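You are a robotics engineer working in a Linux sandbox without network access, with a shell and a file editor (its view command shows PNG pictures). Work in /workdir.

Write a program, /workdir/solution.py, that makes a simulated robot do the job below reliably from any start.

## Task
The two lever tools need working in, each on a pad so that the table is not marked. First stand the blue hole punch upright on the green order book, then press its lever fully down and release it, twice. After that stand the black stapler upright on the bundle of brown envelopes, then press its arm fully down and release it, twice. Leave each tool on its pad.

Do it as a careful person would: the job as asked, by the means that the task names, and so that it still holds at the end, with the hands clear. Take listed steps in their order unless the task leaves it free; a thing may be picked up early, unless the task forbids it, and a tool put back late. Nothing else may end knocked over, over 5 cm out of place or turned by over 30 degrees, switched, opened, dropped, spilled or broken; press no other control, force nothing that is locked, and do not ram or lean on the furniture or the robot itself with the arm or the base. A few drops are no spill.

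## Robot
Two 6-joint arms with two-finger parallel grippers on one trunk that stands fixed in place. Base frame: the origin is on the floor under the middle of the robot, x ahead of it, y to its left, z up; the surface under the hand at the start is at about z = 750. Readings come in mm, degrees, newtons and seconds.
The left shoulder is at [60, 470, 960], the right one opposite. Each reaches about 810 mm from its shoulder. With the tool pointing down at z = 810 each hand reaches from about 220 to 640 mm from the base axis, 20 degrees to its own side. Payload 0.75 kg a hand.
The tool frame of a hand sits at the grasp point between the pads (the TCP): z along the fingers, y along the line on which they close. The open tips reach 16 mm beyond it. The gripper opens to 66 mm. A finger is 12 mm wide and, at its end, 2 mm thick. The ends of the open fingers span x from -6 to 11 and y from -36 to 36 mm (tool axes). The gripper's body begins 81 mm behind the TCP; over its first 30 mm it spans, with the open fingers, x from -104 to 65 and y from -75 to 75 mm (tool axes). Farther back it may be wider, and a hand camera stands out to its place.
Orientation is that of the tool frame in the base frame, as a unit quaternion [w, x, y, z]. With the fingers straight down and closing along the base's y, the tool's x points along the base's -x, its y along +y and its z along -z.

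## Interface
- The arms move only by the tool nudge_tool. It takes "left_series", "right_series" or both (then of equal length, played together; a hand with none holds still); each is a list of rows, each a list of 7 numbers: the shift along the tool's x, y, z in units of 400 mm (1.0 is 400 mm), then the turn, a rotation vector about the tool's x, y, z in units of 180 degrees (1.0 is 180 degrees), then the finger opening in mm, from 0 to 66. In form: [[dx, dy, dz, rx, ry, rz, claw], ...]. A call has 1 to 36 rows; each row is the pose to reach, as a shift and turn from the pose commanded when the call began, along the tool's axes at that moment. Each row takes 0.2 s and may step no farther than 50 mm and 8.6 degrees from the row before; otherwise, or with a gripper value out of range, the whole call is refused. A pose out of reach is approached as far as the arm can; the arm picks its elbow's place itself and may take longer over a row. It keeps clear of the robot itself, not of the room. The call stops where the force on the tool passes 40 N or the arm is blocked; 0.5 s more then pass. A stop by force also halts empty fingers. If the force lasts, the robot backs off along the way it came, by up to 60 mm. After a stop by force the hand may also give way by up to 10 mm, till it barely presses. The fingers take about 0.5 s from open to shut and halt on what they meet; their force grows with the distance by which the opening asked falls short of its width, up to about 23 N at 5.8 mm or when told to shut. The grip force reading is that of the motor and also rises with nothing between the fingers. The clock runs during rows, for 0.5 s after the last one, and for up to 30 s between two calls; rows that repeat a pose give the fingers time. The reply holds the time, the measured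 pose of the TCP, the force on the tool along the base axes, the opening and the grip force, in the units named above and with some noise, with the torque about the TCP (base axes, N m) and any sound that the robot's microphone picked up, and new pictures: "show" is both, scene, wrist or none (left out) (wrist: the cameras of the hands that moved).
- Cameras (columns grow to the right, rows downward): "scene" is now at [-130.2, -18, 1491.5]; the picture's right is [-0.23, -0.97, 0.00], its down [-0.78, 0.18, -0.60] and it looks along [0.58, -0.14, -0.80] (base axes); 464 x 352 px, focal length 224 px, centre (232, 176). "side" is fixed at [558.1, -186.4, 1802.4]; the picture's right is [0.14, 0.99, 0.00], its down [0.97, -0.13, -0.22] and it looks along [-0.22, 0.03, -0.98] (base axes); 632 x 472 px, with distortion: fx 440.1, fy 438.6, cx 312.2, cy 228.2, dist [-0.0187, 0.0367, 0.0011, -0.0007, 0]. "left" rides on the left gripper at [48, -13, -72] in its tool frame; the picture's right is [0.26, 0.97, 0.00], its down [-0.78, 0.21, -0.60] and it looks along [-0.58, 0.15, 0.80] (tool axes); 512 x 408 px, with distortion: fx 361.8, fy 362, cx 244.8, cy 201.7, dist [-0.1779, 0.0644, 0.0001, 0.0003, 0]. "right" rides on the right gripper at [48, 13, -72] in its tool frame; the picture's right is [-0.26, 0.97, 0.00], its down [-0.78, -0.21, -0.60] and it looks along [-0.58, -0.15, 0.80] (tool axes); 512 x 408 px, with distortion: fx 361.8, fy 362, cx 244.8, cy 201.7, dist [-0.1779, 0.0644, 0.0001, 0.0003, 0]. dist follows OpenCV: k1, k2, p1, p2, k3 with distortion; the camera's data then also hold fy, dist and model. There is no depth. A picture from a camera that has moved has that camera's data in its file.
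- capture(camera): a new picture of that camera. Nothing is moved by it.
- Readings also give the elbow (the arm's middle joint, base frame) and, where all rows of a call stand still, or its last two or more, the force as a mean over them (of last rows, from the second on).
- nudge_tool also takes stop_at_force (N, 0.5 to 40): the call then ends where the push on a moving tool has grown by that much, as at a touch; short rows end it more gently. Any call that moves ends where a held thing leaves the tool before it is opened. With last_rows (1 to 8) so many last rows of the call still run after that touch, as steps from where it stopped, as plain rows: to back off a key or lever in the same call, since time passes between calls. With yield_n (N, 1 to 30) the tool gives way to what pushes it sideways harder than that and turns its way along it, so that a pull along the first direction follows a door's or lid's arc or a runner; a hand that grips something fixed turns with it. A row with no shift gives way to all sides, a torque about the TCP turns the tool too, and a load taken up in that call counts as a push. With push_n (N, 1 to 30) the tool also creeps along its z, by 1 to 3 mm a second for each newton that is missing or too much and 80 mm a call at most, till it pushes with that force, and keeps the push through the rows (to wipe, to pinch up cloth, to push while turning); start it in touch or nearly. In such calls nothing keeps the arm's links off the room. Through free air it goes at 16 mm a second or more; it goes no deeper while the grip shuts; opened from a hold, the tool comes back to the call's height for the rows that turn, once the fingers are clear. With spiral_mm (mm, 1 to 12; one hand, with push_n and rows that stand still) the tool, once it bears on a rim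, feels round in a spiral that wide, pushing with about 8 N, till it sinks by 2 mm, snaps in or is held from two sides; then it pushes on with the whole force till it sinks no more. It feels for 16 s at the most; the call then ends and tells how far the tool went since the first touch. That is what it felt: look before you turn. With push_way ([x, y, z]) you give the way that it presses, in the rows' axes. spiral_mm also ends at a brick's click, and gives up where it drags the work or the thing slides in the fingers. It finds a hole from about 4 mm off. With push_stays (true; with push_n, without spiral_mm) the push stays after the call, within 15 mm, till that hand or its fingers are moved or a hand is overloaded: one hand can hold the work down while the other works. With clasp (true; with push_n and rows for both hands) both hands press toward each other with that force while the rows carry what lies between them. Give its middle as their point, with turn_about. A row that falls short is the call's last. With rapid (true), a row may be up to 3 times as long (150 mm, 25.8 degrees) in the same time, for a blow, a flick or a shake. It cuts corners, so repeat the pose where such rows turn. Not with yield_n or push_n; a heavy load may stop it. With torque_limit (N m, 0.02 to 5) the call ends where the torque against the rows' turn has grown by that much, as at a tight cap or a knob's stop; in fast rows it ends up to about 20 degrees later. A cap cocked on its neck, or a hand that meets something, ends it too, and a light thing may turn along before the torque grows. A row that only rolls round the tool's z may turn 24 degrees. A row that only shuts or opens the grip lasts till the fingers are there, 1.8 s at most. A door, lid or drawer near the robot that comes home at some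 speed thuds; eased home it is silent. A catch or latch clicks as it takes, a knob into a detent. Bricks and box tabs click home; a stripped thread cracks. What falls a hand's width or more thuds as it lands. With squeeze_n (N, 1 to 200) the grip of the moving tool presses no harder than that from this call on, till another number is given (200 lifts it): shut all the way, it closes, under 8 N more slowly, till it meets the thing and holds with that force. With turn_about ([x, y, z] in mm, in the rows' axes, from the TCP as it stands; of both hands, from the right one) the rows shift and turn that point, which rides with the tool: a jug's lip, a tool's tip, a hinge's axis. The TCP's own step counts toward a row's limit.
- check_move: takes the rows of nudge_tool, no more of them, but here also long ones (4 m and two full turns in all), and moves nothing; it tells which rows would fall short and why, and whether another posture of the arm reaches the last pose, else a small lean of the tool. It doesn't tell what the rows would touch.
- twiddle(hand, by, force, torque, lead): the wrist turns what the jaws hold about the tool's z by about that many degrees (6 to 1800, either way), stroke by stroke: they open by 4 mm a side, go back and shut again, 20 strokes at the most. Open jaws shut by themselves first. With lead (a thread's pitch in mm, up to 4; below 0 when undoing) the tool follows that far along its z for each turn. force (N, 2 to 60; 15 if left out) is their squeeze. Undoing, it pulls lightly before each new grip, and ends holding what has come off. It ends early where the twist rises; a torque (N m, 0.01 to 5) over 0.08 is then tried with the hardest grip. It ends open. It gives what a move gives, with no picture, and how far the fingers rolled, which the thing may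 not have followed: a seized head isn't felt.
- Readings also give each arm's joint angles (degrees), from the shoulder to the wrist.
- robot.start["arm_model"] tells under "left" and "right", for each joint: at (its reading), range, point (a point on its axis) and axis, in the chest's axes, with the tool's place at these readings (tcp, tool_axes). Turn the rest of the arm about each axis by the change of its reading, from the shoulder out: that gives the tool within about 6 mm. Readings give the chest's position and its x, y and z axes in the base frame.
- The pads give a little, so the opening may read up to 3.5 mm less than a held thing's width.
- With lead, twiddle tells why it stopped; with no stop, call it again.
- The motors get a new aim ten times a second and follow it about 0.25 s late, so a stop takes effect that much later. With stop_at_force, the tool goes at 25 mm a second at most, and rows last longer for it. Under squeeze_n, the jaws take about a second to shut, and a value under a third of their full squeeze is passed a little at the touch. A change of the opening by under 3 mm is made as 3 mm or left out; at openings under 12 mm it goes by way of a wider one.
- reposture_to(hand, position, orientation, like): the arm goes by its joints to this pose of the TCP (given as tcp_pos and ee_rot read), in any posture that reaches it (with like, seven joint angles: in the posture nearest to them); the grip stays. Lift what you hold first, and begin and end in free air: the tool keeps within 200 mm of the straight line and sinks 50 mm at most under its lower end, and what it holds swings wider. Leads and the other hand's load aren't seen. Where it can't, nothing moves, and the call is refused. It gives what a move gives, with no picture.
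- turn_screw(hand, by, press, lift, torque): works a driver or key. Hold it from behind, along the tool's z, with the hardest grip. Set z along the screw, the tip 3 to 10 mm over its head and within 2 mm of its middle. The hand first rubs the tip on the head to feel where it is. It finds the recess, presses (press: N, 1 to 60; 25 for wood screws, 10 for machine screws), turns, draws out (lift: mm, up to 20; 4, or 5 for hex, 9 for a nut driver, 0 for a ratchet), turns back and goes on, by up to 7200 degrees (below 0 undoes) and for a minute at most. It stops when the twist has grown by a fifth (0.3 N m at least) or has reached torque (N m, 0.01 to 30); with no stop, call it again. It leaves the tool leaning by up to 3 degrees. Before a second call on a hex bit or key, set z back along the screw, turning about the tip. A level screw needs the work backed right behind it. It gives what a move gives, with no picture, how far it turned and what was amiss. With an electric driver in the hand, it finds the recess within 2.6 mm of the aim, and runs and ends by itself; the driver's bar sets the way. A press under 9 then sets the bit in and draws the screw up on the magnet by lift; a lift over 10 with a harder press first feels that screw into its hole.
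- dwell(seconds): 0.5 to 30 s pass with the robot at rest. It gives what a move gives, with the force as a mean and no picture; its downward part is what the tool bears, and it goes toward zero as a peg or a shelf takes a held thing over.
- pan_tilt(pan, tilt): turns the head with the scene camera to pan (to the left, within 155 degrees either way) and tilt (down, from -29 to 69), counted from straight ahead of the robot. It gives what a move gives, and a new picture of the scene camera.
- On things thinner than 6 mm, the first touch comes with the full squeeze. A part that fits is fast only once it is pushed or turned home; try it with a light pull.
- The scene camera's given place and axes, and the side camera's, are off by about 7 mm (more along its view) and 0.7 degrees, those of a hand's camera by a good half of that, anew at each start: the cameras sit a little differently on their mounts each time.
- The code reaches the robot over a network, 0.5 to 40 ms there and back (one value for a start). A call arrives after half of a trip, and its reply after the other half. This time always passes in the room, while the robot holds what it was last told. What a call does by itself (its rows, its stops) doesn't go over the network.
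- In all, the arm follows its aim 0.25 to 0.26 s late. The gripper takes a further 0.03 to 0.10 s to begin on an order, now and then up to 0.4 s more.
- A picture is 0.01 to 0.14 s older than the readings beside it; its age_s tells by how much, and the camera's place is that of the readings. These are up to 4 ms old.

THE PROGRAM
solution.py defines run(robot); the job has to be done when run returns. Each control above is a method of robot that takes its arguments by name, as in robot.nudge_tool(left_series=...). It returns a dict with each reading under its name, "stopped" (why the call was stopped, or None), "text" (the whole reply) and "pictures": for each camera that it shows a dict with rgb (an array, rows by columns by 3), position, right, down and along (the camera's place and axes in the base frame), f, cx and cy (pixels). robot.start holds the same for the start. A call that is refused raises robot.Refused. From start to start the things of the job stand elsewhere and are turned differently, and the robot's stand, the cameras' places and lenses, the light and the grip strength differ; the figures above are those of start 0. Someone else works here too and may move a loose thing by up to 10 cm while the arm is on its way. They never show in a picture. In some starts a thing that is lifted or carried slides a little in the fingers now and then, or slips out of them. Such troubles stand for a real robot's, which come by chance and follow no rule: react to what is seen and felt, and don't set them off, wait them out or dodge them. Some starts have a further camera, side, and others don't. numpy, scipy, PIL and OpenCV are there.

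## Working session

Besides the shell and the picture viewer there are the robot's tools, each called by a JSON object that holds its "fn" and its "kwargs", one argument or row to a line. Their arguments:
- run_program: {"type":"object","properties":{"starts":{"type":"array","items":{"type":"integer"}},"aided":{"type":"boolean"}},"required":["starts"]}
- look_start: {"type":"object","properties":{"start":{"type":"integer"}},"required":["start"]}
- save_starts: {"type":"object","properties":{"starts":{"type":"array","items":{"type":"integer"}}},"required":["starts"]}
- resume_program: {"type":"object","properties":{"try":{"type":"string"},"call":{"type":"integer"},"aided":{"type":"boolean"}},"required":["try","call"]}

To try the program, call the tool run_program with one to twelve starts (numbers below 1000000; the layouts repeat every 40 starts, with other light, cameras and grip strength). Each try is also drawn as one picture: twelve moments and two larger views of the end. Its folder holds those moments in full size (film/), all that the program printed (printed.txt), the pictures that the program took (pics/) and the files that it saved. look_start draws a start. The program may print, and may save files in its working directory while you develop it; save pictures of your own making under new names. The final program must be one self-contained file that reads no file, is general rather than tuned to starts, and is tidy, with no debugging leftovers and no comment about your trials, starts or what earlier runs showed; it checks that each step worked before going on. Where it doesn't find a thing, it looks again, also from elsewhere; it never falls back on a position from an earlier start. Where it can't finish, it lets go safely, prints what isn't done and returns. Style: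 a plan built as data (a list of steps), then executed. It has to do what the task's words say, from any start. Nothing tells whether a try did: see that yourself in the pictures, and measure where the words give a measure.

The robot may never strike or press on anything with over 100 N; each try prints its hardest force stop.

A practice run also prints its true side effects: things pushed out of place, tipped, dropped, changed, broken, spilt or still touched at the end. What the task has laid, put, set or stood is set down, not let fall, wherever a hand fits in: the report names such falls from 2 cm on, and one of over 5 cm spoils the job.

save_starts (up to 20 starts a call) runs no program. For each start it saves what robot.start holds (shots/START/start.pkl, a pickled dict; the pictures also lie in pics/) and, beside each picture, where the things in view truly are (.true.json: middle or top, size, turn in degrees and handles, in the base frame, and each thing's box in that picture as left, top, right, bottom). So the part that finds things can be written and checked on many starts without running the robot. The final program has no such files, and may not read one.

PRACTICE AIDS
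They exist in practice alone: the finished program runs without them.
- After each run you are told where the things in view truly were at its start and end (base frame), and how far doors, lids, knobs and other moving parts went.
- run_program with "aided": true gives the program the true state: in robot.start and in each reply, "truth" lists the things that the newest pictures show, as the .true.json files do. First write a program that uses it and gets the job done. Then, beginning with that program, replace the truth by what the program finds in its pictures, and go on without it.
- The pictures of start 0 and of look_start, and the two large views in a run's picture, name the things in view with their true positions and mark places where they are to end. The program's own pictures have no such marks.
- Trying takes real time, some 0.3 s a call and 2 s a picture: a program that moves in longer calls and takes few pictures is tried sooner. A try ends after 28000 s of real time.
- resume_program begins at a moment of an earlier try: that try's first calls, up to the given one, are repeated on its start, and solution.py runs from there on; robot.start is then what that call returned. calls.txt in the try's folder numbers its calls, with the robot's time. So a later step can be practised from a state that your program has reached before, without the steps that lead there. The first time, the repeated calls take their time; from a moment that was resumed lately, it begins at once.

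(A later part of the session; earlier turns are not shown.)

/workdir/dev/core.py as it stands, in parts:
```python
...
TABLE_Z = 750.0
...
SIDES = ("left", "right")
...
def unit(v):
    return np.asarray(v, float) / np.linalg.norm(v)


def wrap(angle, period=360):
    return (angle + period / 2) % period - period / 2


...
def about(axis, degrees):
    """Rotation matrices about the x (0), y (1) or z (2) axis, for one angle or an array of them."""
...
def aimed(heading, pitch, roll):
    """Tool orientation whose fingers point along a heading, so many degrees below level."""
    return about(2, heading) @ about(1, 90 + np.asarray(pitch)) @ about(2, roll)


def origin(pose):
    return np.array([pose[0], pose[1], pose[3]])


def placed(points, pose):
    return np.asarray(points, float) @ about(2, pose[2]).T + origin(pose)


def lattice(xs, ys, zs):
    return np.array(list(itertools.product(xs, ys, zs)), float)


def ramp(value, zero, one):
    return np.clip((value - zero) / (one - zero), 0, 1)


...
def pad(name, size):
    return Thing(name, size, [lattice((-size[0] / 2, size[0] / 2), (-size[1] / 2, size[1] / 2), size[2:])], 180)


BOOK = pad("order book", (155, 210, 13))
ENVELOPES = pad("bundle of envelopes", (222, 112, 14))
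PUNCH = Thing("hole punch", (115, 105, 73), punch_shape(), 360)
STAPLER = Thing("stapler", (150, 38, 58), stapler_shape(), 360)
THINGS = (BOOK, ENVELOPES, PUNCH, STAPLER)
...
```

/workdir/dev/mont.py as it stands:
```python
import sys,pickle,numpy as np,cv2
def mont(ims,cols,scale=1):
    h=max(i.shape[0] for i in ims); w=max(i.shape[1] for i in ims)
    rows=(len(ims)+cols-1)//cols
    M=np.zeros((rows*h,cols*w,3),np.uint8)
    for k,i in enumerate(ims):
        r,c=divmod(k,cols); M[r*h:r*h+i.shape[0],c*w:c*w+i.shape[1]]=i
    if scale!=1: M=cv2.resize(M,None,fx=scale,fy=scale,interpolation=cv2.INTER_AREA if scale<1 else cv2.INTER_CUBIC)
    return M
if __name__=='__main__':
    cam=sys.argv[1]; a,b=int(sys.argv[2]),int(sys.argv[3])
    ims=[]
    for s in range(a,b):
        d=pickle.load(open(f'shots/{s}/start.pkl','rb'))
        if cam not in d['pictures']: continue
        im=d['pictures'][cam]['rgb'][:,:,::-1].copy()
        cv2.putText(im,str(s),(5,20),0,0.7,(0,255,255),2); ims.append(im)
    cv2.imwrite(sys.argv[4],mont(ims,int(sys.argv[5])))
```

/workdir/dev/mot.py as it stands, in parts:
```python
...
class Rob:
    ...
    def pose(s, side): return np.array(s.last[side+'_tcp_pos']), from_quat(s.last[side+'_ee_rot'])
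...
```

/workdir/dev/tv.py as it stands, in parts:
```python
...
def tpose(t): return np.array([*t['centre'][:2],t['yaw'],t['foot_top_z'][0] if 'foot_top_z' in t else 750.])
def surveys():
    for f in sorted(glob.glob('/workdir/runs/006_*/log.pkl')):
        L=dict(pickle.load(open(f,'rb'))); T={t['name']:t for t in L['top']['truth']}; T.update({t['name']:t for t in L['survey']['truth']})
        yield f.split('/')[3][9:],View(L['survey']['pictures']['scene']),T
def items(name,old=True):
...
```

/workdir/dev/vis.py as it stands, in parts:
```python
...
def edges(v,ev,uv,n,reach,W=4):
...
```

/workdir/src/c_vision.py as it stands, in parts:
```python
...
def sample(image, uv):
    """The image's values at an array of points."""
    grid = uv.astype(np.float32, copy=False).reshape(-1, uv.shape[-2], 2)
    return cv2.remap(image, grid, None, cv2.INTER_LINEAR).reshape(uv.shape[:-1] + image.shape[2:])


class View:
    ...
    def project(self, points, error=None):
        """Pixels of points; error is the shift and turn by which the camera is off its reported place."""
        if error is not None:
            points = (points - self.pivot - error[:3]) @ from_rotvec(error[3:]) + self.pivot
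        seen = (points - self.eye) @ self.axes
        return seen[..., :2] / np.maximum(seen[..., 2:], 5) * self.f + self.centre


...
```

View /workdir/dev/m1.png

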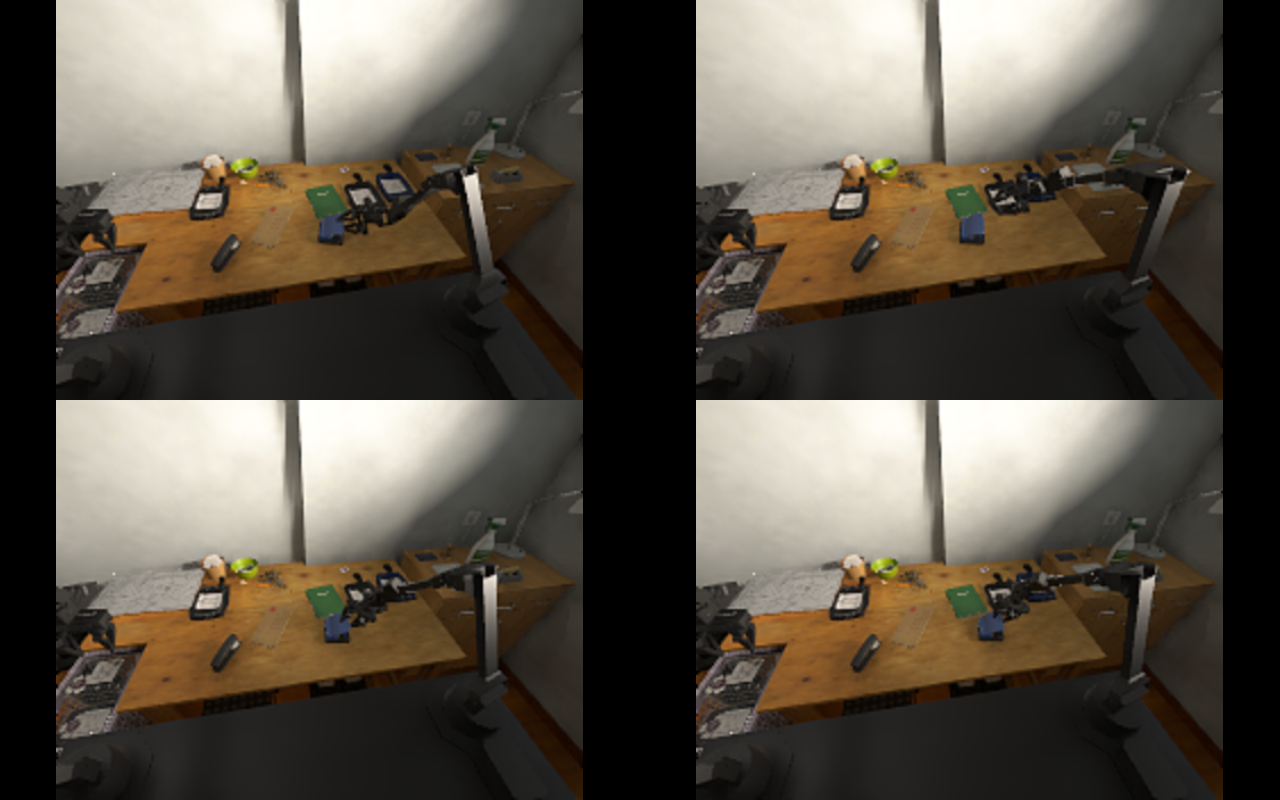

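```bash
cd /workdir/src; cat >> b_things.py <<'E'

@dataclass(frozen=True, eq=False)
class Tool:
    """How a lever tool is held and worked. Points and headings are in the thing's own frame."""
    thing: Thing
    pad: Thing
    grip_point: tuple
    grip_headings: tuple
    grip_pitches: tuple
    grip_rolls: tuple
    level_pitch: float      # the hand's pitch at which it hangs level; None if it keeps the pitch it was taken at
    opening: float          # of the fingers before the grip
    held_width: tuple       # least and greatest opening while it is held
    press_point: tuple
    stroke: tuple           # the way that the press point goes
    press_opening: float


# The punch is too wide for the jaws and is pinched by the front of its lever; the stapler is taken across its arm.
PUNCH_TOOL = Tool(PUNCH, BOOK, (0, -32, 68), (90,), (16, 25, 35, 45, 55, 65), (90, -90), 14.5, 52, (4, 16),
                  (0, -32, 70.5), (0, -7, -18.5), 0)
STAPLER_TOOL = Tool(STAPLER, ENVELOPES, (2, 0, 43), (0, 180), (90, 75, 60, 50, 40, 30), (0, 180), None, 66, (26, 42),
                    (-41, 0, 57.5), (-4, 0, -15.5), 13)

E
cat > d_arm.py <<'E'

# ---------------------------------------------------------------- the arms' reach and the room

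SHOULDERS = {"left": np.array([60, 470, 960.0]), "right": np.array([60, -470, 960.0])}
UPPER_ARM, FOREARM, WRIST_TO_TCP, ELBOW_BEND = 305.9, 300.0, 199.7, 11.3
JOINT_LOW = np.array([-172, -100, 28, -172, -102, -172.0])
JOINT_HIGH = np.array([172, 67, 172, 172, 122, 172.0])
JOINT_STIFFNESS = np.array([250, 250, 450, 80, 80, 30.0])
MIRROR = {"left": np.array([-1, 1, 1, -1, 1, -1]), "right": np.ones(6)}     # joint readings to the angles used here
CAMERAS = {side: (np.array([48, 13 * s, -72.0]), unit([-0.42, -0.11 * s, 0.92]))     # place and best line of sight
           for side, s in (("left", -1), ("right", 1))}
FINGERS = np.vstack([lattice((0,), (-36, 36), (16,)), lattice((-15, 15), (-55, 55), (-35,))])
PALM = np.vstack([lattice((-104, -48, 8, 65), (-75, -25, 25, 75), (-81, -115)), lattice((65,), (-35, 35), (-60,)),
                  lattice((-32, 32), (-32, 32), (-160, -200, -235))])
HAND = np.vstack([FINGERS, PALM])
PLATFORM_FRONT, PLATFORM_TOP = 180, 835


def forward(side, q):
    """TCP, tool orientation, elbow and wrist for joint angles (..., 6)."""
    swivel = about(2, q[..., 0])
    elbow = SHOULDERS[side] + (swivel @ about(1, q[..., 1] + ELBOW_BEND))[..., 2] * UPPER_ARM
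    forearm = swivel @ about(1, q[..., 1] + q[..., 2])
    wrist = elbow + forearm[..., 2] * FOREARM
    R = forearm @ about(2, q[..., 3]) @ about(1, q[..., 4]) @ about(2, q[..., 5])
    return wrist + R[..., 2] * WRIST_TO_TCP, R, elbow, wrist


def postures(side, p, R):
    """The two sets of joint angles (..., 2, 6) for tool poses, with the wrist bent either way."""
    x, y, z = np.moveaxis(p - R[..., 2] * WRIST_TO_TCP - SHOULDERS[side], -1, 0)
    bend = np.arccos(np.clip((x * x + y * y + z * z - UPPER_ARM ** 2 - FOREARM ** 2) / (2 * UPPER_ARM * FOREARM), -1, 1))
    lean = np.arctan2(np.hypot(x, y), z) - np.arctan2(FOREARM * np.sin(bend), UPPER_ARM + FOREARM * np.cos(bend))
    q1, q2, q3 = np.degrees(np.arctan2(y, x)), np.degrees(lean) - ELBOW_BEND, np.degrees(bend) + ELBOW_BEND
    M = np.swapaxes(about(2, q1) @ about(1, q2 + q3), -1, -2) @ R
    q4 = np.degrees(np.arctan2(M[..., 1, 2], M[..., 0, 2]))
    q5 = np.degrees(np.arccos(np.clip(M[..., 2, 2], -1, 1)))
    q6 = np.degrees(np.arctan2(M[..., 2, 1], -M[..., 2, 0]))
    return np.stack([np.stack([q1, q2, q3, q4, q5, q6], -1),
                     np.stack([q1, q2, q3, wrap(q4 + 180), -q5, wrap(q6 + 180)], -1)], -2)


def strain(q):
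    """Cost of postures: it grows near the joints' limits, full stretch and a straight wrist."""
    margin = np.minimum(q - JOINT_LOW, JOINT_HIGH - q)
    cost = (ramp(margin, 18, 0) ** 2).sum(-1) + ramp(q[..., 2], 65, 28) ** 2 + ramp(np.abs(q[..., 4]), 18, 0) ** 2
    return np.where((margin > 0).all(-1), cost, np.inf)


def follow(side, p, R, q):
    """Joint angles along a path of tool poses that begins near the posture q."""
    path = []
    for pair in postures(side, p, R):
        q = pair[np.abs(pair - q).sum(1).argmin()]
        path.append(q)
    return np.array(path)


def give(side, q):
    """How the tool is displaced for each mm that an upward push lifts it."""
    slope = (forward(side, q + 0.01 * np.eye(6))[0] - forward(side, q)[0]).T
    way = slope @ (slope[2] / JOINT_STIFFNESS)
    return way / way[2]


def carried(points, p, R):
    """Points of the tool frame for an array of tool poses."""
    return p[..., None, :] + points @ np.swapaxes(R, -1, -2)


def arm_bulk(side, q):
    """Convex point sets that enclose the arm."""
    p, R, elbow, wrist = forward(side, q)
    cube = lattice(*[(-38, 38)] * 3)
    links = [np.vstack([a + cube, b + cube]) for a, b in ((SHOULDERS[side], elbow), (elbow, wrist))]
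    return links + [carried(PALM, p, R), carried(np.vstack([FINGERS, lattice((-25, 25), (-70, 70), (-81,))]), p, R)]


class Room:
    """A map of how high things reach, a little widened."""
    CELL, CORNER, SHAPE = 6, np.array([-300, -1000]), (240, 334)
    CLUTTER_HEIGHT = 35

    def __init__(self, clutter, solids):
        x = self.cells()[..., 0]
        height = np.where(x < PLATFORM_FRONT, PLATFORM_TOP, TABLE_Z + self.CLUTTER_HEIGHT * clutter).astype(np.float32)
        columns = [shoulder + lattice((-70, 70), (-70, 70), (60,)) for shoulder in SHOULDERS.values()]
        for solid in solids + columns + [lattice((-300, -30), (-110, 110), (1600,))]:
            layer = np.zeros_like(height)
            corners = np.round((solid[:, :2] - self.CORNER) / self.CELL).astype(np.int32)
            cv2.fillConvexPoly(layer, cv2.convexHull(corners[:, ::-1].copy()), float(solid[:, 2].max()))
            height = np.maximum(height, layer)
        self.height = cv2.dilate(height, cv2.getStructuringElement(cv2.MORPH_ELLIPSE, (5, 5)))

    @classmethod
    def cells(cls):
        xy = np.moveaxis(np.indices(cls.SHAPE), 0, 2) * cls.CELL + cls.CORNER
        return np.dstack([xy, np.full(cls.SHAPE, TABLE_Z)])

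    def clearance(self, points):
        """The least height of each set of points (..., n, 3) over what lies under it."""
        cell = np.clip(np.round((points[..., :2] - self.CORNER) / self.CELL).astype(int), 0, np.array(self.SHAPE) - 1)
        return (points[..., 2] - self.height[cell[..., 0], cell[..., 1]]).min(-1)

    def crowding(self, p, R, wanted=25, least=0, points=HAND):
        """Cost of tool poses for leaving less room than wanted."""
        room = self.clearance(carried(points, p, R))
        return np.where(room >= least, 2 * ramp(room, wanted, least) ** 2, np.inf)

E
cat > e_plan.py <<'E'

# ---------------------------------------------------------------- planning a carry

HOVER = 22          # of a carried tool over its pad
RUN_UP = 65         # from which the fingers go straight onto a tool


@dataclass
class Hold:
    """A way to hold a tool: the hand's heading in the thing's frame, its pitch and its roll."""
    tool: Tool
    side: str
    heading: float
    pitch: float
    roll: float

    def at(self, pose, pitch=None):
        """The hand's pose on the thing."""
        pitch = self.pitch if pitch is None else pitch
        return placed(self.tool.grip_point, pose), aimed(pose[2] + self.heading, pitch, self.roll)

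    def load(self):
        """Points that enclose the hanging thing, in the tool frame."""
        x, y, z = self.tool.thing.size
        box = lattice(np.linspace(-x / 2, x / 2, 4), np.linspace(-y / 2, y / 2, 3), (0, z / 2))
        return (box - self.tool.grip_point) @ aimed(self.heading, self.tool.level_pitch or self.pitch, self.roll)

    def landing_pitches(self):
        return [self.tool.level_pitch + extra for extra in (1, 8, 15)] if self.tool.level_pitch else [self.pitch]


@dataclass
class Carry:
    hold: Hold
    q: np.ndarray           # the posture at the grip
    p: np.ndarray           # the path of the TCP, from over the grip to over the pad
    R: np.ndarray
    goal: np.ndarray        # the pose in which the thing is left
    cost: float


def pad_margin(tool, pose, pad_pose):
    """How far the tool's foot keeps inside the pad's edges."""
    foot = (placed(tool.thing.parts[0], pose) - origin(pad_pose)) @ about(2, pad_pose[2])
    return (np.array(tool.pad.size[:2]) / 2 - np.abs(foot[:, :2]).max(0)).min()


def landings(hold, room, spot, yaw_costs):
    """The ways to set the held tool down at the spot: (cost, pose of the thing, pitch of the hand)."""
    options = [(cost + 0.06 * (pitch - hold.landing_pitches()[0]), np.array([spot[0], spot[1], yaw, spot[2]]), pitch)
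               for yaw, cost in yaw_costs for pitch in hold.landing_pitches()]
    p, R = map(np.array, zip(*(hold.at(pose, pitch) for _, pose, pitch in options)))
    extra = strain(postures(hold.side, p, R)).min(-1) + room.crowding(p, R, points=PALM)
    return [(cost + more, pose, pitch) for (cost, pose, pitch), more in zip(options, extra) if more < np.inf]


def carry_path(hold, start, end, floor, bow, lead):
    """Tool poses from start to end (x, y, heading, pitch), with the load's lowest point at the floor height.

    The path bows sideways by bow; lead over 1 puts the change of pitch off till late.
    """
    change = end - start
    s = np.linspace(0, 1, 2 + int(max(np.hypot(*change[:2]) / 14, abs(change[2]) / 4, abs(change[3]) / 2, 2)))
    aside = np.array([-change[1], change[0]]) / max(np.hypot(*change[:2]), 1)
    xy = start[:2] + np.outer(s, change[:2]) + np.outer(np.sin(np.pi * s), bow * aside)
    R = aimed(start[2] + s * change[2], start[3] + s ** lead * change[3], hold.roll)
    return np.c_[xy, floor - (R[:, 2] @ hold.load().T).min(1)], R


def best_carry(hold, q, start, landing, room, floor, bound=np.inf):
    """The best path for a held tool from start (x, y, heading, pitch) to a landing, if one costs under the bound."""
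    base, goal, pitch = landing
    best = None
    turn = wrap(goal[2] + hold.heading - start[2])
    bulk = np.vstack([HAND, hold.load()])
    variants = itertools.product((0, 30, 65), (0, 70, -70), (turn, turn - math.copysign(360, turn)), (0.7, 2))
    for rise, bow, by, lead in variants:
        cost = base + rise / 25 + abs(bow) / 150 + abs(by) / 200 + lead / 20
        if cost >= bound or abs(by) > 270 or (lead > 1 and pitch == start[3]):
            continue
        end = np.r_[hold.at(goal)[0][:2], start[2] + by, pitch]
        p, R = carry_path(hold, start, end, floor + rise, bow, lead)
        joints = follow(hold.side, p, R, q)
        steps = np.abs(np.diff(joints, axis=0, prepend=[q])).max(1)
        if steps[0] > 45 or steps[1:].max() > 20:
            continue
        cost += 0.5 * strain(joints).max() + room.crowding(p, R, 18, -4, bulk).max()
        if cost < bound:
            best, bound = Carry(hold, q, p, R, goal, cost), cost
    return best


def plan_carry(tool, pose, spot, yaw_costs, rooms, sides=SIDES):
    """The best way to take the tool from its pose to the spot, or None."""
    options = []
    for side, heading, pitch, roll in itertools.product(sides, tool.grip_headings, tool.grip_pitches, tool.grip_rolls):
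        hold = Hold(tool, side, heading, pitch, roll)
        p, R = hold.at(pose)
        way = p - np.outer(np.linspace(0, RUN_UP, 4), R[:, 2])
        turned = np.broadcast_to(R, (len(way), 3, 3))
        cost = (rooms[side].crowding(way, turned, points=PALM).max()
                + 0.012 * abs(pitch - tool.grip_pitches[0]) + 0.2 * (roll == 180))
        ends = None
        for q in postures(side, p, R):
            joints = follow(side, way, turned, q)
            grip_cost = cost + strain(joints).max()
            if grip_cost < np.inf and np.abs(np.diff(joints, axis=0)).max() < 30:
                ends = landings(hold, rooms[side], spot, yaw_costs) if ends is None else ends
                start = np.r_[p[:2], pose[2] + heading, pitch]
                options += [(hold, q, start, (grip_cost + more, goal, level)) for more, goal, level in ends]
    best = None
    floor = max(spot[2], pose[3]) + HOVER
    for hold, q, start, landing in sorted(options, key=lambda option: option[3][0])[:400]:
        best = best_carry(hold, q, start, landing, rooms[hold.side], floor, best.cost if best else np.inf) or best
    return best


def pad_yaw_costs(tool, pad_pose):
    """Yaws for the tool on the middle of its pad, with a cost for leaving little margin."""
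    yaws = pad_pose[2] + np.arange(0, 360, 7.5)
    margins = np.array([pad_margin(tool, np.array([*pad_pose[:2], yaw, 0]), pad_pose) for yaw in yaws])
    return list(zip(yaws, (margins.max() - margins) / 30 + np.maximum(16 - margins, 0) / 7))

E
cat a_geo.py b_things.py c_vision.py d_arm.py e_plan.py > ../dev/core.py; cd ../dev; cat > tp.py <<'E'
from tv import *
def layout(s):
    T={}
    for f in glob.glob(f'/workdir/shots/{s}/pics/*.true.json'):
        for t in json.load(open(f))['things']: T[t['name']]=t
    return {th:tpose(T[th.name]) for th in THINGS}
def rooms(P,tool):
    out={}
    for side in SIDES:
        o=SIDES[side=='left']; q=postures(o,SHOULDERS[o]+[150,0,10],aimed(0,90,0))[0]
        out[side]=Room(np.zeros(Room.SHAPE),[placed(np.vstack(t.parts),P[t]) for t in THINGS if t is not tool.thing]+arm_bulk(o,q))
    return out
if __name__=='__main__':
  rng=np.random.default_rng(int(sys.argv[1])); jit=float(sys.argv[2])
  for s in range(40):
    P=layout(s); out=f'{s:2d}'
    for t in P: P[t][:2]+=rng.uniform(-jit,jit,2)
    for tool in (PUNCH_TOOL,STAPLER_TOOL):
        pp=P[tool.pad]; t0=time.time()
        c=plan_carry(tool,P[tool.thing],np.r_[pp[:2],750+tool.pad.size[2]],pad_yaw_costs(tool,pp),rooms(P,tool))
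        if not c: out+=' | NONE'+' '*60; continue
        h=c.hold; J=follow(h.side,c.p,c.R,c.q); lo=carried(h.load(),c.p,c.R)[...,2].min()-750
        out+=f" | {h.side[0]} p{h.pitch} r{h.roll:4d} c{c.cost:.1f} m{pad_margin(tool,c.goal,pp):3.0f} h{lo:.0f} {str(c.q[2:].round()):24s}{str(J[-1][2:].round()):24s}{time.time()-t0:.1f}"
        P[tool.thing]=c.goal
    print(out)
E
python tp.py 0 0
```

```text
 0 | r p25 r  90 c0.7 m 20 h35 [ 131. -118.  -73.  108.][114.  34. -48.  73.]   0.2 | r p40 r   0 c1.9 m 21 h36 [  99.   70.   52. -127.][ 58.   9.  16. -10.]   0.1
 1 | r p55 r  90 c1.3 m 20 h35 [ 81.  -1.  92. -92.]   [  87. -104.   55. -136.]0.1 | l p40 r   0 c2.6 m 14 h36 [ 83. -66.  53. 116.]   [ 52. -55.  60.  93.]   0.1
 2 | r p25 r  90 c0.5 m 25 h35 [135. -59. -56. 104.]   [ 92.  62. -47.  52.]   0.2 | l p40 r   0 c2.4 m 14 h36 [133.  70. -40. -26.]   [ 55. 124. -48. -95.]   0.1
 3 | r p25 r  90 c0.6 m 20 h35 [114. -77. -54. 122.]   [ 89.  42. -36.  61.]   0.1 | l p40 r   0 c0.7 m 36 h36 [137.  -5. -32.   2.]   [  85. -105.  -15.   94.]0.1
 4 | r p25 r  90 c0.5 m 20 h35 [107.  46.  87. -64.]   [ 93.  93.  66. -46.]   0.3 | l p90 r   0 c0.2 m 36 h36 [115.  -0.  43.  63.]   [56. -0. 75. 73.]       0.1
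 5 | r p25 r  90 c0.8 m 20 h35 [ 129. -122.  -74.  108.][106.  45. -47.  65.]   0.1 | r p40 r   0 c1.3 m 36 h36 [ 120.  112.   33. -145.][ 56.  47.  29. -62.]   0.1
 6 | r p25 r  90 c0.4 m 20 h35 [150. 114.  63. -86.]   [107. 113.  57. -58.]   0.1 | l p75 r   0 c3.1 m 36 h36 [  61.    5.   82. -163.][ 36.   4.  69. -16.]   0.1
 7 | r p55 r  90 c1.4 m 20 h35 [ 81.   8.  91. -77.]   [ 84.  93.  64. -41.]   0.1 | l p40 r   0 c1.6 m 21 h36 [ 99. -61.  61. 132.]   [ 59. -57.  49.  89.]   0.1
 8 | r p65 r  90 c1.4 m 20 h35 [  62.  -17.   87. -131.][ 103. -109.   58. -126.]0.2 | l p40 r   0 c2.8 m 21 h36 [  82.   35.   88. -145.][ 47.  50.  42. -71.]   0.1
 9 | r p25 r  90 c0.7 m 20 h35 [  97.  -50.   89. -122.][  92. -136.   39. -119.]0.1 | l p40 r   0 c6.3 m  0 h36 [ 82. -31.  91. 149.]   [ 44.  19.  25. -24.]   0.1
10 | r p25 r  90 c0.6 m 25 h35 [105.  19.  98. -78.]   [ 92.  89.  70. -46.]   0.1 | l p30 r   0 c3.6 m 14 h36 [130. -47. -47.  15.]   [ 54. 108. -42. -86.]   0.1
11 | r p25 r  90 c0.6 m 20 h35 [113.  64.  76. -60.]   [ 84. 120.  42. -49.]   0.1 | l p40 r   0 c0.9 m 36 h36 [126.  17. -25.  -9.]   [  76. -115.  -36.   87.]0.1
12 | r p55 r -90 c1.4 m 19 h35 [ 80. -10.  92.  74.]   [  79. -101.   53.   39.]0.2 | l p60 r   0 c0.7 m 36 h36 [126. -66.  20. 100.]   [ 67.  16.  39. -29.]   0.1
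13 | r p65 r  90 c0.8 m 20 h35 [138. 131. -28.  10.]   [107.  56. -51.  61.]   0.1 | l p90 r   0 c0.4 m 36 h36 [127.  -0.  37.  53.]   [ 61.  -0.  72. 124.]   0.1
14 | r p65 r  90 c0.6 m 25 h35 [143. 130. -30.  18.]   [115.  71. -62.  61.]   0.1 | l p75 r   0 c0.5 m 36 h36 [135. -29.  31.  97.]   [ 54. -15.  72.  83.]   0.1
15 | r p25 r  90 c0.8 m 25 h35 [ 111. -117.  -77.  121.][ 91.  72. -53.  48.]   0.2 | l p90 r   0 c0.4 m 36 h36 [115.  -0.  43.  25.]   [ 72.   0.  67. -36.]   0.1
16 | r p35 r  90 c0.9 m 20 h35 [  95.  -33.   91. -117.][  93. -101.   60. -133.]0.3 | l p50 r   0 c1.8 m 29 h36 [ 118.   86.   26. -121.][ 53.  18.  34. -27.]   0.1
17 | NONE                                                             | l p90 r   0 c3.1 m 36 h101 [152.   0.  27. -13.]   [116.   0.  58. -50.]   0.4
18 | r p65 r  90 c0.9 m 20 h35 [106. 150. -56.  29.]   [ 86.  66. -46.  47.]   0.1 | l p50 r   0 c0.7 m 36 h36 [112. -60.  47. 126.]   [ 66. -43.  43.  72.]   0.1
19 | r p65 r  90 c1.3 m 25 h35 [ 67.  17.  85. -51.]   [ 94.  99.  61. -47.]   0.1 | l p90 r   0 c0.3 m 36 h36 [131.  -0.  35.  27.]   [59.  0. 73. -0.]       0.1
20 | r p35 r  90 c1.0 m 19 h35 [101.  26.  91. -69.]   [ 78.  85.  71. -37.]   0.3 | l p50 r   0 c0.9 m 36 h36 [ 142. -129.   24.  155.][ 66.  14.  26. -20.]   0.1
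21 | r p45 r  90 c0.7 m 25 h35 [  79.  -24.   95. -119.][ 102. -101.   62. -128.]0.2 | l p40 r   0 c2.2 m 21 h36 [  92.   59.   64. -128.][ 51.  49.  37. -68.]   0.1
22 | r p25 r  90 c0.5 m 19 h35 [139.  97.  63. -76.]   [ 79.  98.  56. -38.]   0.2 | l p50 r   0 c1.1 m 29 h36 [ 115.   91.   19. -115.][ 60. -26.  32.  38.]   0.1
23 | r p55 r  90 c1.2 m 20 h35 [  91.  -12.   86. -106.][ 127. -134.   58. -106.]0.1 | l p50 r   0 c2.0 m 29 h36 [ 67. -47.  55.  96.]   [ 50.  24.  37. -37.]   0.1
24 | r p65 r  90 c0.9 m 25 h35 [132. 142. -43.  30.]   [ 76.  70. -44.  40.]   0.1 | l p60 r   0 c0.6 m 36 h36 [122.  60.  14. -81.]   [ 60.  27.  51. -59.]   0.1
25 | r p55 r  90 c1.5 m 25 h35 [ 85.   2.  90. -87.]   [ 73.  91.  62. -34.]   0.1 | l p60 r   0 c0.4 m 36 h36 [141. -84.  19. 121.]   [ 70. -28.  45.  59.]   0.1
26 | r p65 r  90 c1.2 m 25 h35 [ 82.   9.  82. -72.]   [ 95.  87.  72. -47.]   0.1 | l p90 r   0 c0.1 m 36 h36 [95. -0. 52. 12.]       [75. -0. 65. 36.]       0.1
27 | r p25 r  90 c0.7 m 19 h35 [107.  70.  73. -56.]   [ 76.  77.  82. -38.]   0.2 | l p60 r   0 c2.9 m 21 h36 [ 69. -10.  90. 162.]   [ 43. -25.  58.  55.]   0.1
28 | r p25 r  90 c0.7 m 20 h35 [148. -76. -64.  96.]   [111.  36. -47.  71.]   0.1 | l p90 r   0 c0.3 m 36 h36 [113.   0.  43. -77.]   [  62.    0.   72. -124.]0.1
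29 | r p65 r  90 c1.2 m 20 h35 [145.  44.  10.  32.]   [ 99.  91.  69. -50.]   0.1 | l p40 r   0 c1.1 m 36 h36 [ 91. -59.  64. 128.]   [ 63. -53.  27.  68.]   0.1
30 | r p45 r -90 c0.9 m 25 h35 [ 74. -28.  95.  56.]   [ 102. -143.   42.   68.]0.2 | l p75 r   0 c0.6 m 36 h36 [ 110.   21.   47. -109.][ 55.  11.  64. -47.]   0.1
31 | r p45 r -90 c0.9 m 20 h35 [ 83. -36.  85.  49.]   [  81. -111.   46.   43.]0.1 | l p50 r   0 c0.9 m 36 h36 [121. -71.  39. 129.]   [62. -6. 27.  9.]       0.1
32 | r p65 r -90 c2.1 m 15 h35 [ 76.  16.  82. 125.]   [ 71.  96.  55. 147.]   0.2 | l p75 r   0 c0.7 m 36 h36 [125.  -7.  22.  17.]   [ 56.   7.  60. -29.]   0.1
33 | r p35 r  90 c0.8 m 20 h35 [  77.  -39.   95. -128.][  80.  -90.   66. -142.]0.5 | l p40 r   0 c0.8 m 36 h36 [120. -89.  44. 142.]   [ 66. -59.  36.  83.]   0.1
34 | r p65 r  90 c1.0 m 25 h35 [151.  58.  12.  10.]   [ 84.  83.  75. -41.]   0.1 | l p50 r   0 c1.5 m 29 h36 [ 89.  30.  11. -36.]   [ 52. -28.  38.  45.]   0.1
35 | r p25 r  90 c0.4 m 25 h35 [123.  55.  77. -69.]   [ 99. 126.  46. -58.]   0.1 | l p75 r   0 c0.6 m 36 h36 [143. -30.  19.  67.]   [ 63.  12.  60. -48.]   0.1
36 | r p35 r -90 c0.5 m 25 h35 [ 80. -50.  83.  42.]   [  90. -109.   52.   47.]0.2 | l p60 r   0 c0.6 m 36 h36 [111.  21.  12. -28.]   [ 67.  12.  38. -22.]   0.1
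37 | r p65 r  90 c1.4 m 20 h35 [  98.  -17.   71. -123.][ 116. -164.   46.  -98.]0.1 | r p40 r   0 c3.4 m 21 h36 [ 68. -55.  70. 117.]   [ 46.  29.  26. -37.]   0.1
38 | r p25 r  90 c0.2 m 25 h35 [138. 100.  62. -76.]   [ 89.  91.  67. -44.]   0.1 | l p75 r   0 c0.6 m 36 h36 [  68.   14.   72. -123.][ 70.   7.  53. -25.]   0.1
39 | r p65 r  90 c0.8 m 25 h35 [144.  48.  12.  24.]   [ 90. 104.  56. -46.]   0.1 | l p50 r   0 c1.5 m 29 h36 [ 67. -46.  62. 104.]   [ 59.  34.  38. -53.]   0.1
```

```bash
cd /workdir/dev; cat > t8.py <<'E'
from tp import *
P=layout(17); print({t.name:P[t] for t in P}); tool=PUNCH_TOOL; Rm=rooms(P,tool)
for side in SIDES:
  for pitch in (45,55,65,72,80):
    for roll in (90,-90):
        h=Hold(tool,side,90,pitch,roll); p,R=h.at(P[PUNCH]); print(side,pitch,roll,postures(side,p,R)[0].round(),postures(side,p-65*R[:,2],R)[0].round(),Rm[side].crowding(p,R,points=PALM))
E
python t8.py; python tp.py 1 50 | awk '{print substr($0,1,32), substr($0,80,36)}' | grep -n "NONE\|c[3-9]\.\|c1[0-9]"
```

```text
{'order book': array([660., 332., 150., 750.]), 'bundle of envelopes': array([406., 496.,  54., 750.]), 'hole punch': array([455., 151.,  97., 750.]), 'stapler': array([246., 387., 169., 750.])}
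left 45 90 [ -28.   79.   11.  -30.  125. -134.] [ -26.   75.   11.  -30.  130. -134.] 0.0
left 45 -90 [-28.  79.  11. -30. 125.  46.] [-26.  75.  11. -30. 130.  46.] 0.0
left 55 90 [ -29.   77.   11.  -23.  119. -133.] [ -27.   72.   11.  -23.  124. -133.] 0.0
left 55 -90 [-29.  77.  11. -23. 119.  47.] [-27.  72.  11. -23. 124.  47.] 0.0
left 65 90 [ -31.   65.   32.  -15.  103. -129.] [ -29.   70.   11.  -17.  119. -132.] 0.0
left 65 -90 [-31.  65.  32. -15. 103.  51.] [-29.  70.  11. -17. 119.  48.] 0.0
left 72 90 [ -32.   57.   46.  -11.   91. -128.] [ -31.   62.   23.  -12.  108. -130.] 0.0
left 72 -90 [-32.  57.  46. -11.  91.  52.] [-31.  62.  23. -12. 108.  50.] 0.0
left 80 90 [ -34.   51.   57.   -7.   80. -129.] [ -33.   49.   47.   -6.   92. -130.] 0.0
left 80 -90 [-34.  51.  57.  -7.  80.  51.] [-33.  49.  47.  -6.  92.  50.] 0.0
right 45 90 [ 49.  79.  11.  34. 122. -39.] [ 47.  76.  11.  34. 125. -39.] 0.0
right 45 -90 [ 49.  79.  11.  34. 122. 141.] [ 47.  76.  11.  34. 125. 141.] 0.0
right 55 90 [ 50.  77.  11.  26. 116. -41.] [ 48.  74.  11.  26. 120. -41.] 0.0
right 55 -90 [ 50.  77.  11.  26. 116. 139.] [ 48.  74.  11.  26. 120. 139.] 0.0
right 65 90 [ 51.  76.  11.  18. 110. -42.] [ 50.  72.  11.  18. 114. -42.] 0.0
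right 65 -90 [ 51.  76.  11.  18. 110. 138.] [ 50.  72.  11.  18. 114. 138.] 0.0
right 72 90 [ 52.  75.  11.  13. 106. -42.] [ 51.  71.  11.  13. 110. -42.] 0.0
right 72 -90 [ 52.  75.  11.  13. 106. 138.] [ 51.  71.  11.  13. 110. 138.] 0.0
right 80 90 [ 54.  75.  11.   7. 101. -42.] [ 53.  70.  11.   7. 105. -42.] 0.0
right 80 -90 [ 54.  75.  11.   7. 101. 138.] [ 53.  70.  11.   7. 105. 138.] 0.0
2: 1 | r p55 r  90 c1.4 m 20 h35 [ ]0.1 | l p40 r   0 c4.1 m  6 h36 [ 8
8: 7 | r p55 r  90 c1.5 m 25 h35 [ ]0.1 | l p40 r   0 c3.0 m 14 h36 [ 9
9: 8 | NONE                           0 c3.0 m 14 h36 [  99.   24.   69
10: 9 | r p25 r  90 c0.8 m 20 h35 [ .]0.1 | NONE                        
11:10 | r p35 r  90 c0.7 m 25 h35 [ 0.1 | l p30 r   0 c6.5 m  0 h36 [119
18:17 | l p65 r  90 c2.3 m 25 h35 [ .]0.1 | l p90 r   0 c3.1 m 36 h101 [
22:21 | r p45 r  90 c0.7 m 25 h35 [ .]0.2 | l p30 r   0 c3.9 m 14 h36 [ 
23:22 | r p25 r  90 c0.2 m 25 h35 [ 0.1 | NONE                          
24:23 | r p55 r  90 c1.2 m 20 h35 [ .]0.1 | r p50 r   0 c6.2 m 14 h36 [1
28:27 | r p25 r  90 c0.3 m 25 h35 [ 0.2 | l p50 r   0 c5.8 m 21 h101 [ 6
```

```bash
cd /workdir/dev; cat > t8.py <<'E'
from tp import *
tool=STAPLER_TOOL
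for s in (0,1,2,6,8,9,10,21,23,27,37):
    P=layout(s); Rm=rooms(P,tool); pp=P[tool.pad]; best=[]
    for side,pitch,roll in itertools.product(SIDES,(90,75,60,50,40,30,22),(0,180)):
        h=Hold(tool,side,0,pitch,roll)
        for c,pose,_ in landings(h,Rm[side],np.r_[pp[:2],764],pad_yaw_costs(tool,pp)): best.append((round(c,1),side,pitch,roll,round(pad_margin(tool,pose,pp))))
    print(s,pp[:3],P[STAPLER][:3],[tuple(map(lambda a:a if isinstance(a,str) else float(a),b)) for b in sorted(best)[:2]])
E
python t8.py
```

```text
0 [ 558.   37. -147.] [307. -37. -62.] [(0.5, 'right', 40.0, 0.0, 36.0), (0.5, 'right', 40.0, 180.0, 36.0)]
1 [ 602.  127. -110.] [455.  76.  79.] [(1.7, 'left', 40.0, 0.0, 14.0), (1.7, 'left', 40.0, 180.0, 14.0)]
2 [570.  44.  75.] [381. 222. -72.] [(1.4, 'right', 30.0, 0.0, 21.0), (1.4, 'right', 30.0, 0.0, 29.0)]
6 [539.  45. 152.] [270.  19. -85.] [(0.0, 'left', 50.0, 0.0, 36.0), (0.0, 'left', 50.0, 180.0, 36.0)]
8 [577.  -2.   6.] [ 380.  221. -103.] [(0.8, 'right', 40.0, 0.0, 21.0), (0.9, 'right', 30.0, 0.0, 29.0)]
9 [565. -63.  -1.] [334. 187.  12.] [(0.1, 'right', 40.0, 0.0, 36.0), (0.1, 'right', 40.0, 180.0, 36.0)]
10 [582.  16.  80.] [396. 170. -17.] [(1.3, 'right', 30.0, 0.0, 21.0), (1.4, 'right', 40.0, 0.0, 21.0)]
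21 [ 633.   72. -171.] [406. 134.  29.] [(1.1, 'left', 40.0, 0.0, 21.0), (1.2, 'left', 30.0, 0.0, 21.0)]
23 [549. -17. -19.] [ 290.  -74. -125.] [(0.3, 'left', 40.0, 0.0, 36.0), (0.3, 'left', 40.0, 180.0, 36.0)]
27 [590.  82. -90.] [294. 101. -33.] [(0.7, 'left', 40.0, 0.0, 21.0), (0.7, 'left', 40.0, 0.0, 29.0)]
37 [ 590.   29. -109.] [373. -15. 161.] [(1.4, 'right', 30.0, 0.0, 21.0), (1.5, 'right', 30.0, 0.0, 29.0)]
```

```bash
cd /workdir/dev; cat > t9.py <<'E'
from tv import *
ims=[]
L=dict(pickle.load(open('/workdir/runs/006_start57/log.pkl','rb')))
ims.append(cv2.resize(L['top']['pictures']['side']['rgb'][...,::-1],None,fx=1.3,fy=1.3))
for s,side,v,pose in items('stapler'):
    if s=='57' : ims.append((255*(v.rgb[::-1,::-1,::-1]/255)**.6).astype(np.uint8))
cv2.imwrite('m1.png',mont(ims,3))
# edge rays from the scene camera
for s,v,T in surveys():
    xs=np.arange(150,260,1.); P=np.stack([xs,xs*0-50,xs*0+750],-1); b=sample(v.rgb,v.project(P)[None])[0]; b=b[:,0]-b[:,2]
    i=np.argmax(b>b[:10].mean()+20); print(s,v.eye,xs[i],end=' ; ')
E
python t9.py
```

```text
40 [-119.9    0.1 1503.2] 211.0 ; 41 [-120.     0.  1503.2] 204.0 ; 42 [-120.     0.  1503.2] 227.0 ; 43 [-120.     0.  1503.1] 233.0 ; 44 [-119.9    0.2 1503.3] 217.0 ; 45 [-119.9    0.1 1503.4] 217.0 ; 46 [-119.9   -0.  1503.3] 205.0 ; 47 [-116.9    0.  1500.1] 227.0 ; 48 [-120.    -0.1 1503.3] 217.0 ; 49 [-120.    -0.1 1503.1] 222.0 ; 50 [-119.8   -0.  1503.3] 219.0 ; 57 [-119.9   -0.  1503.2] 218.0 ; 
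```

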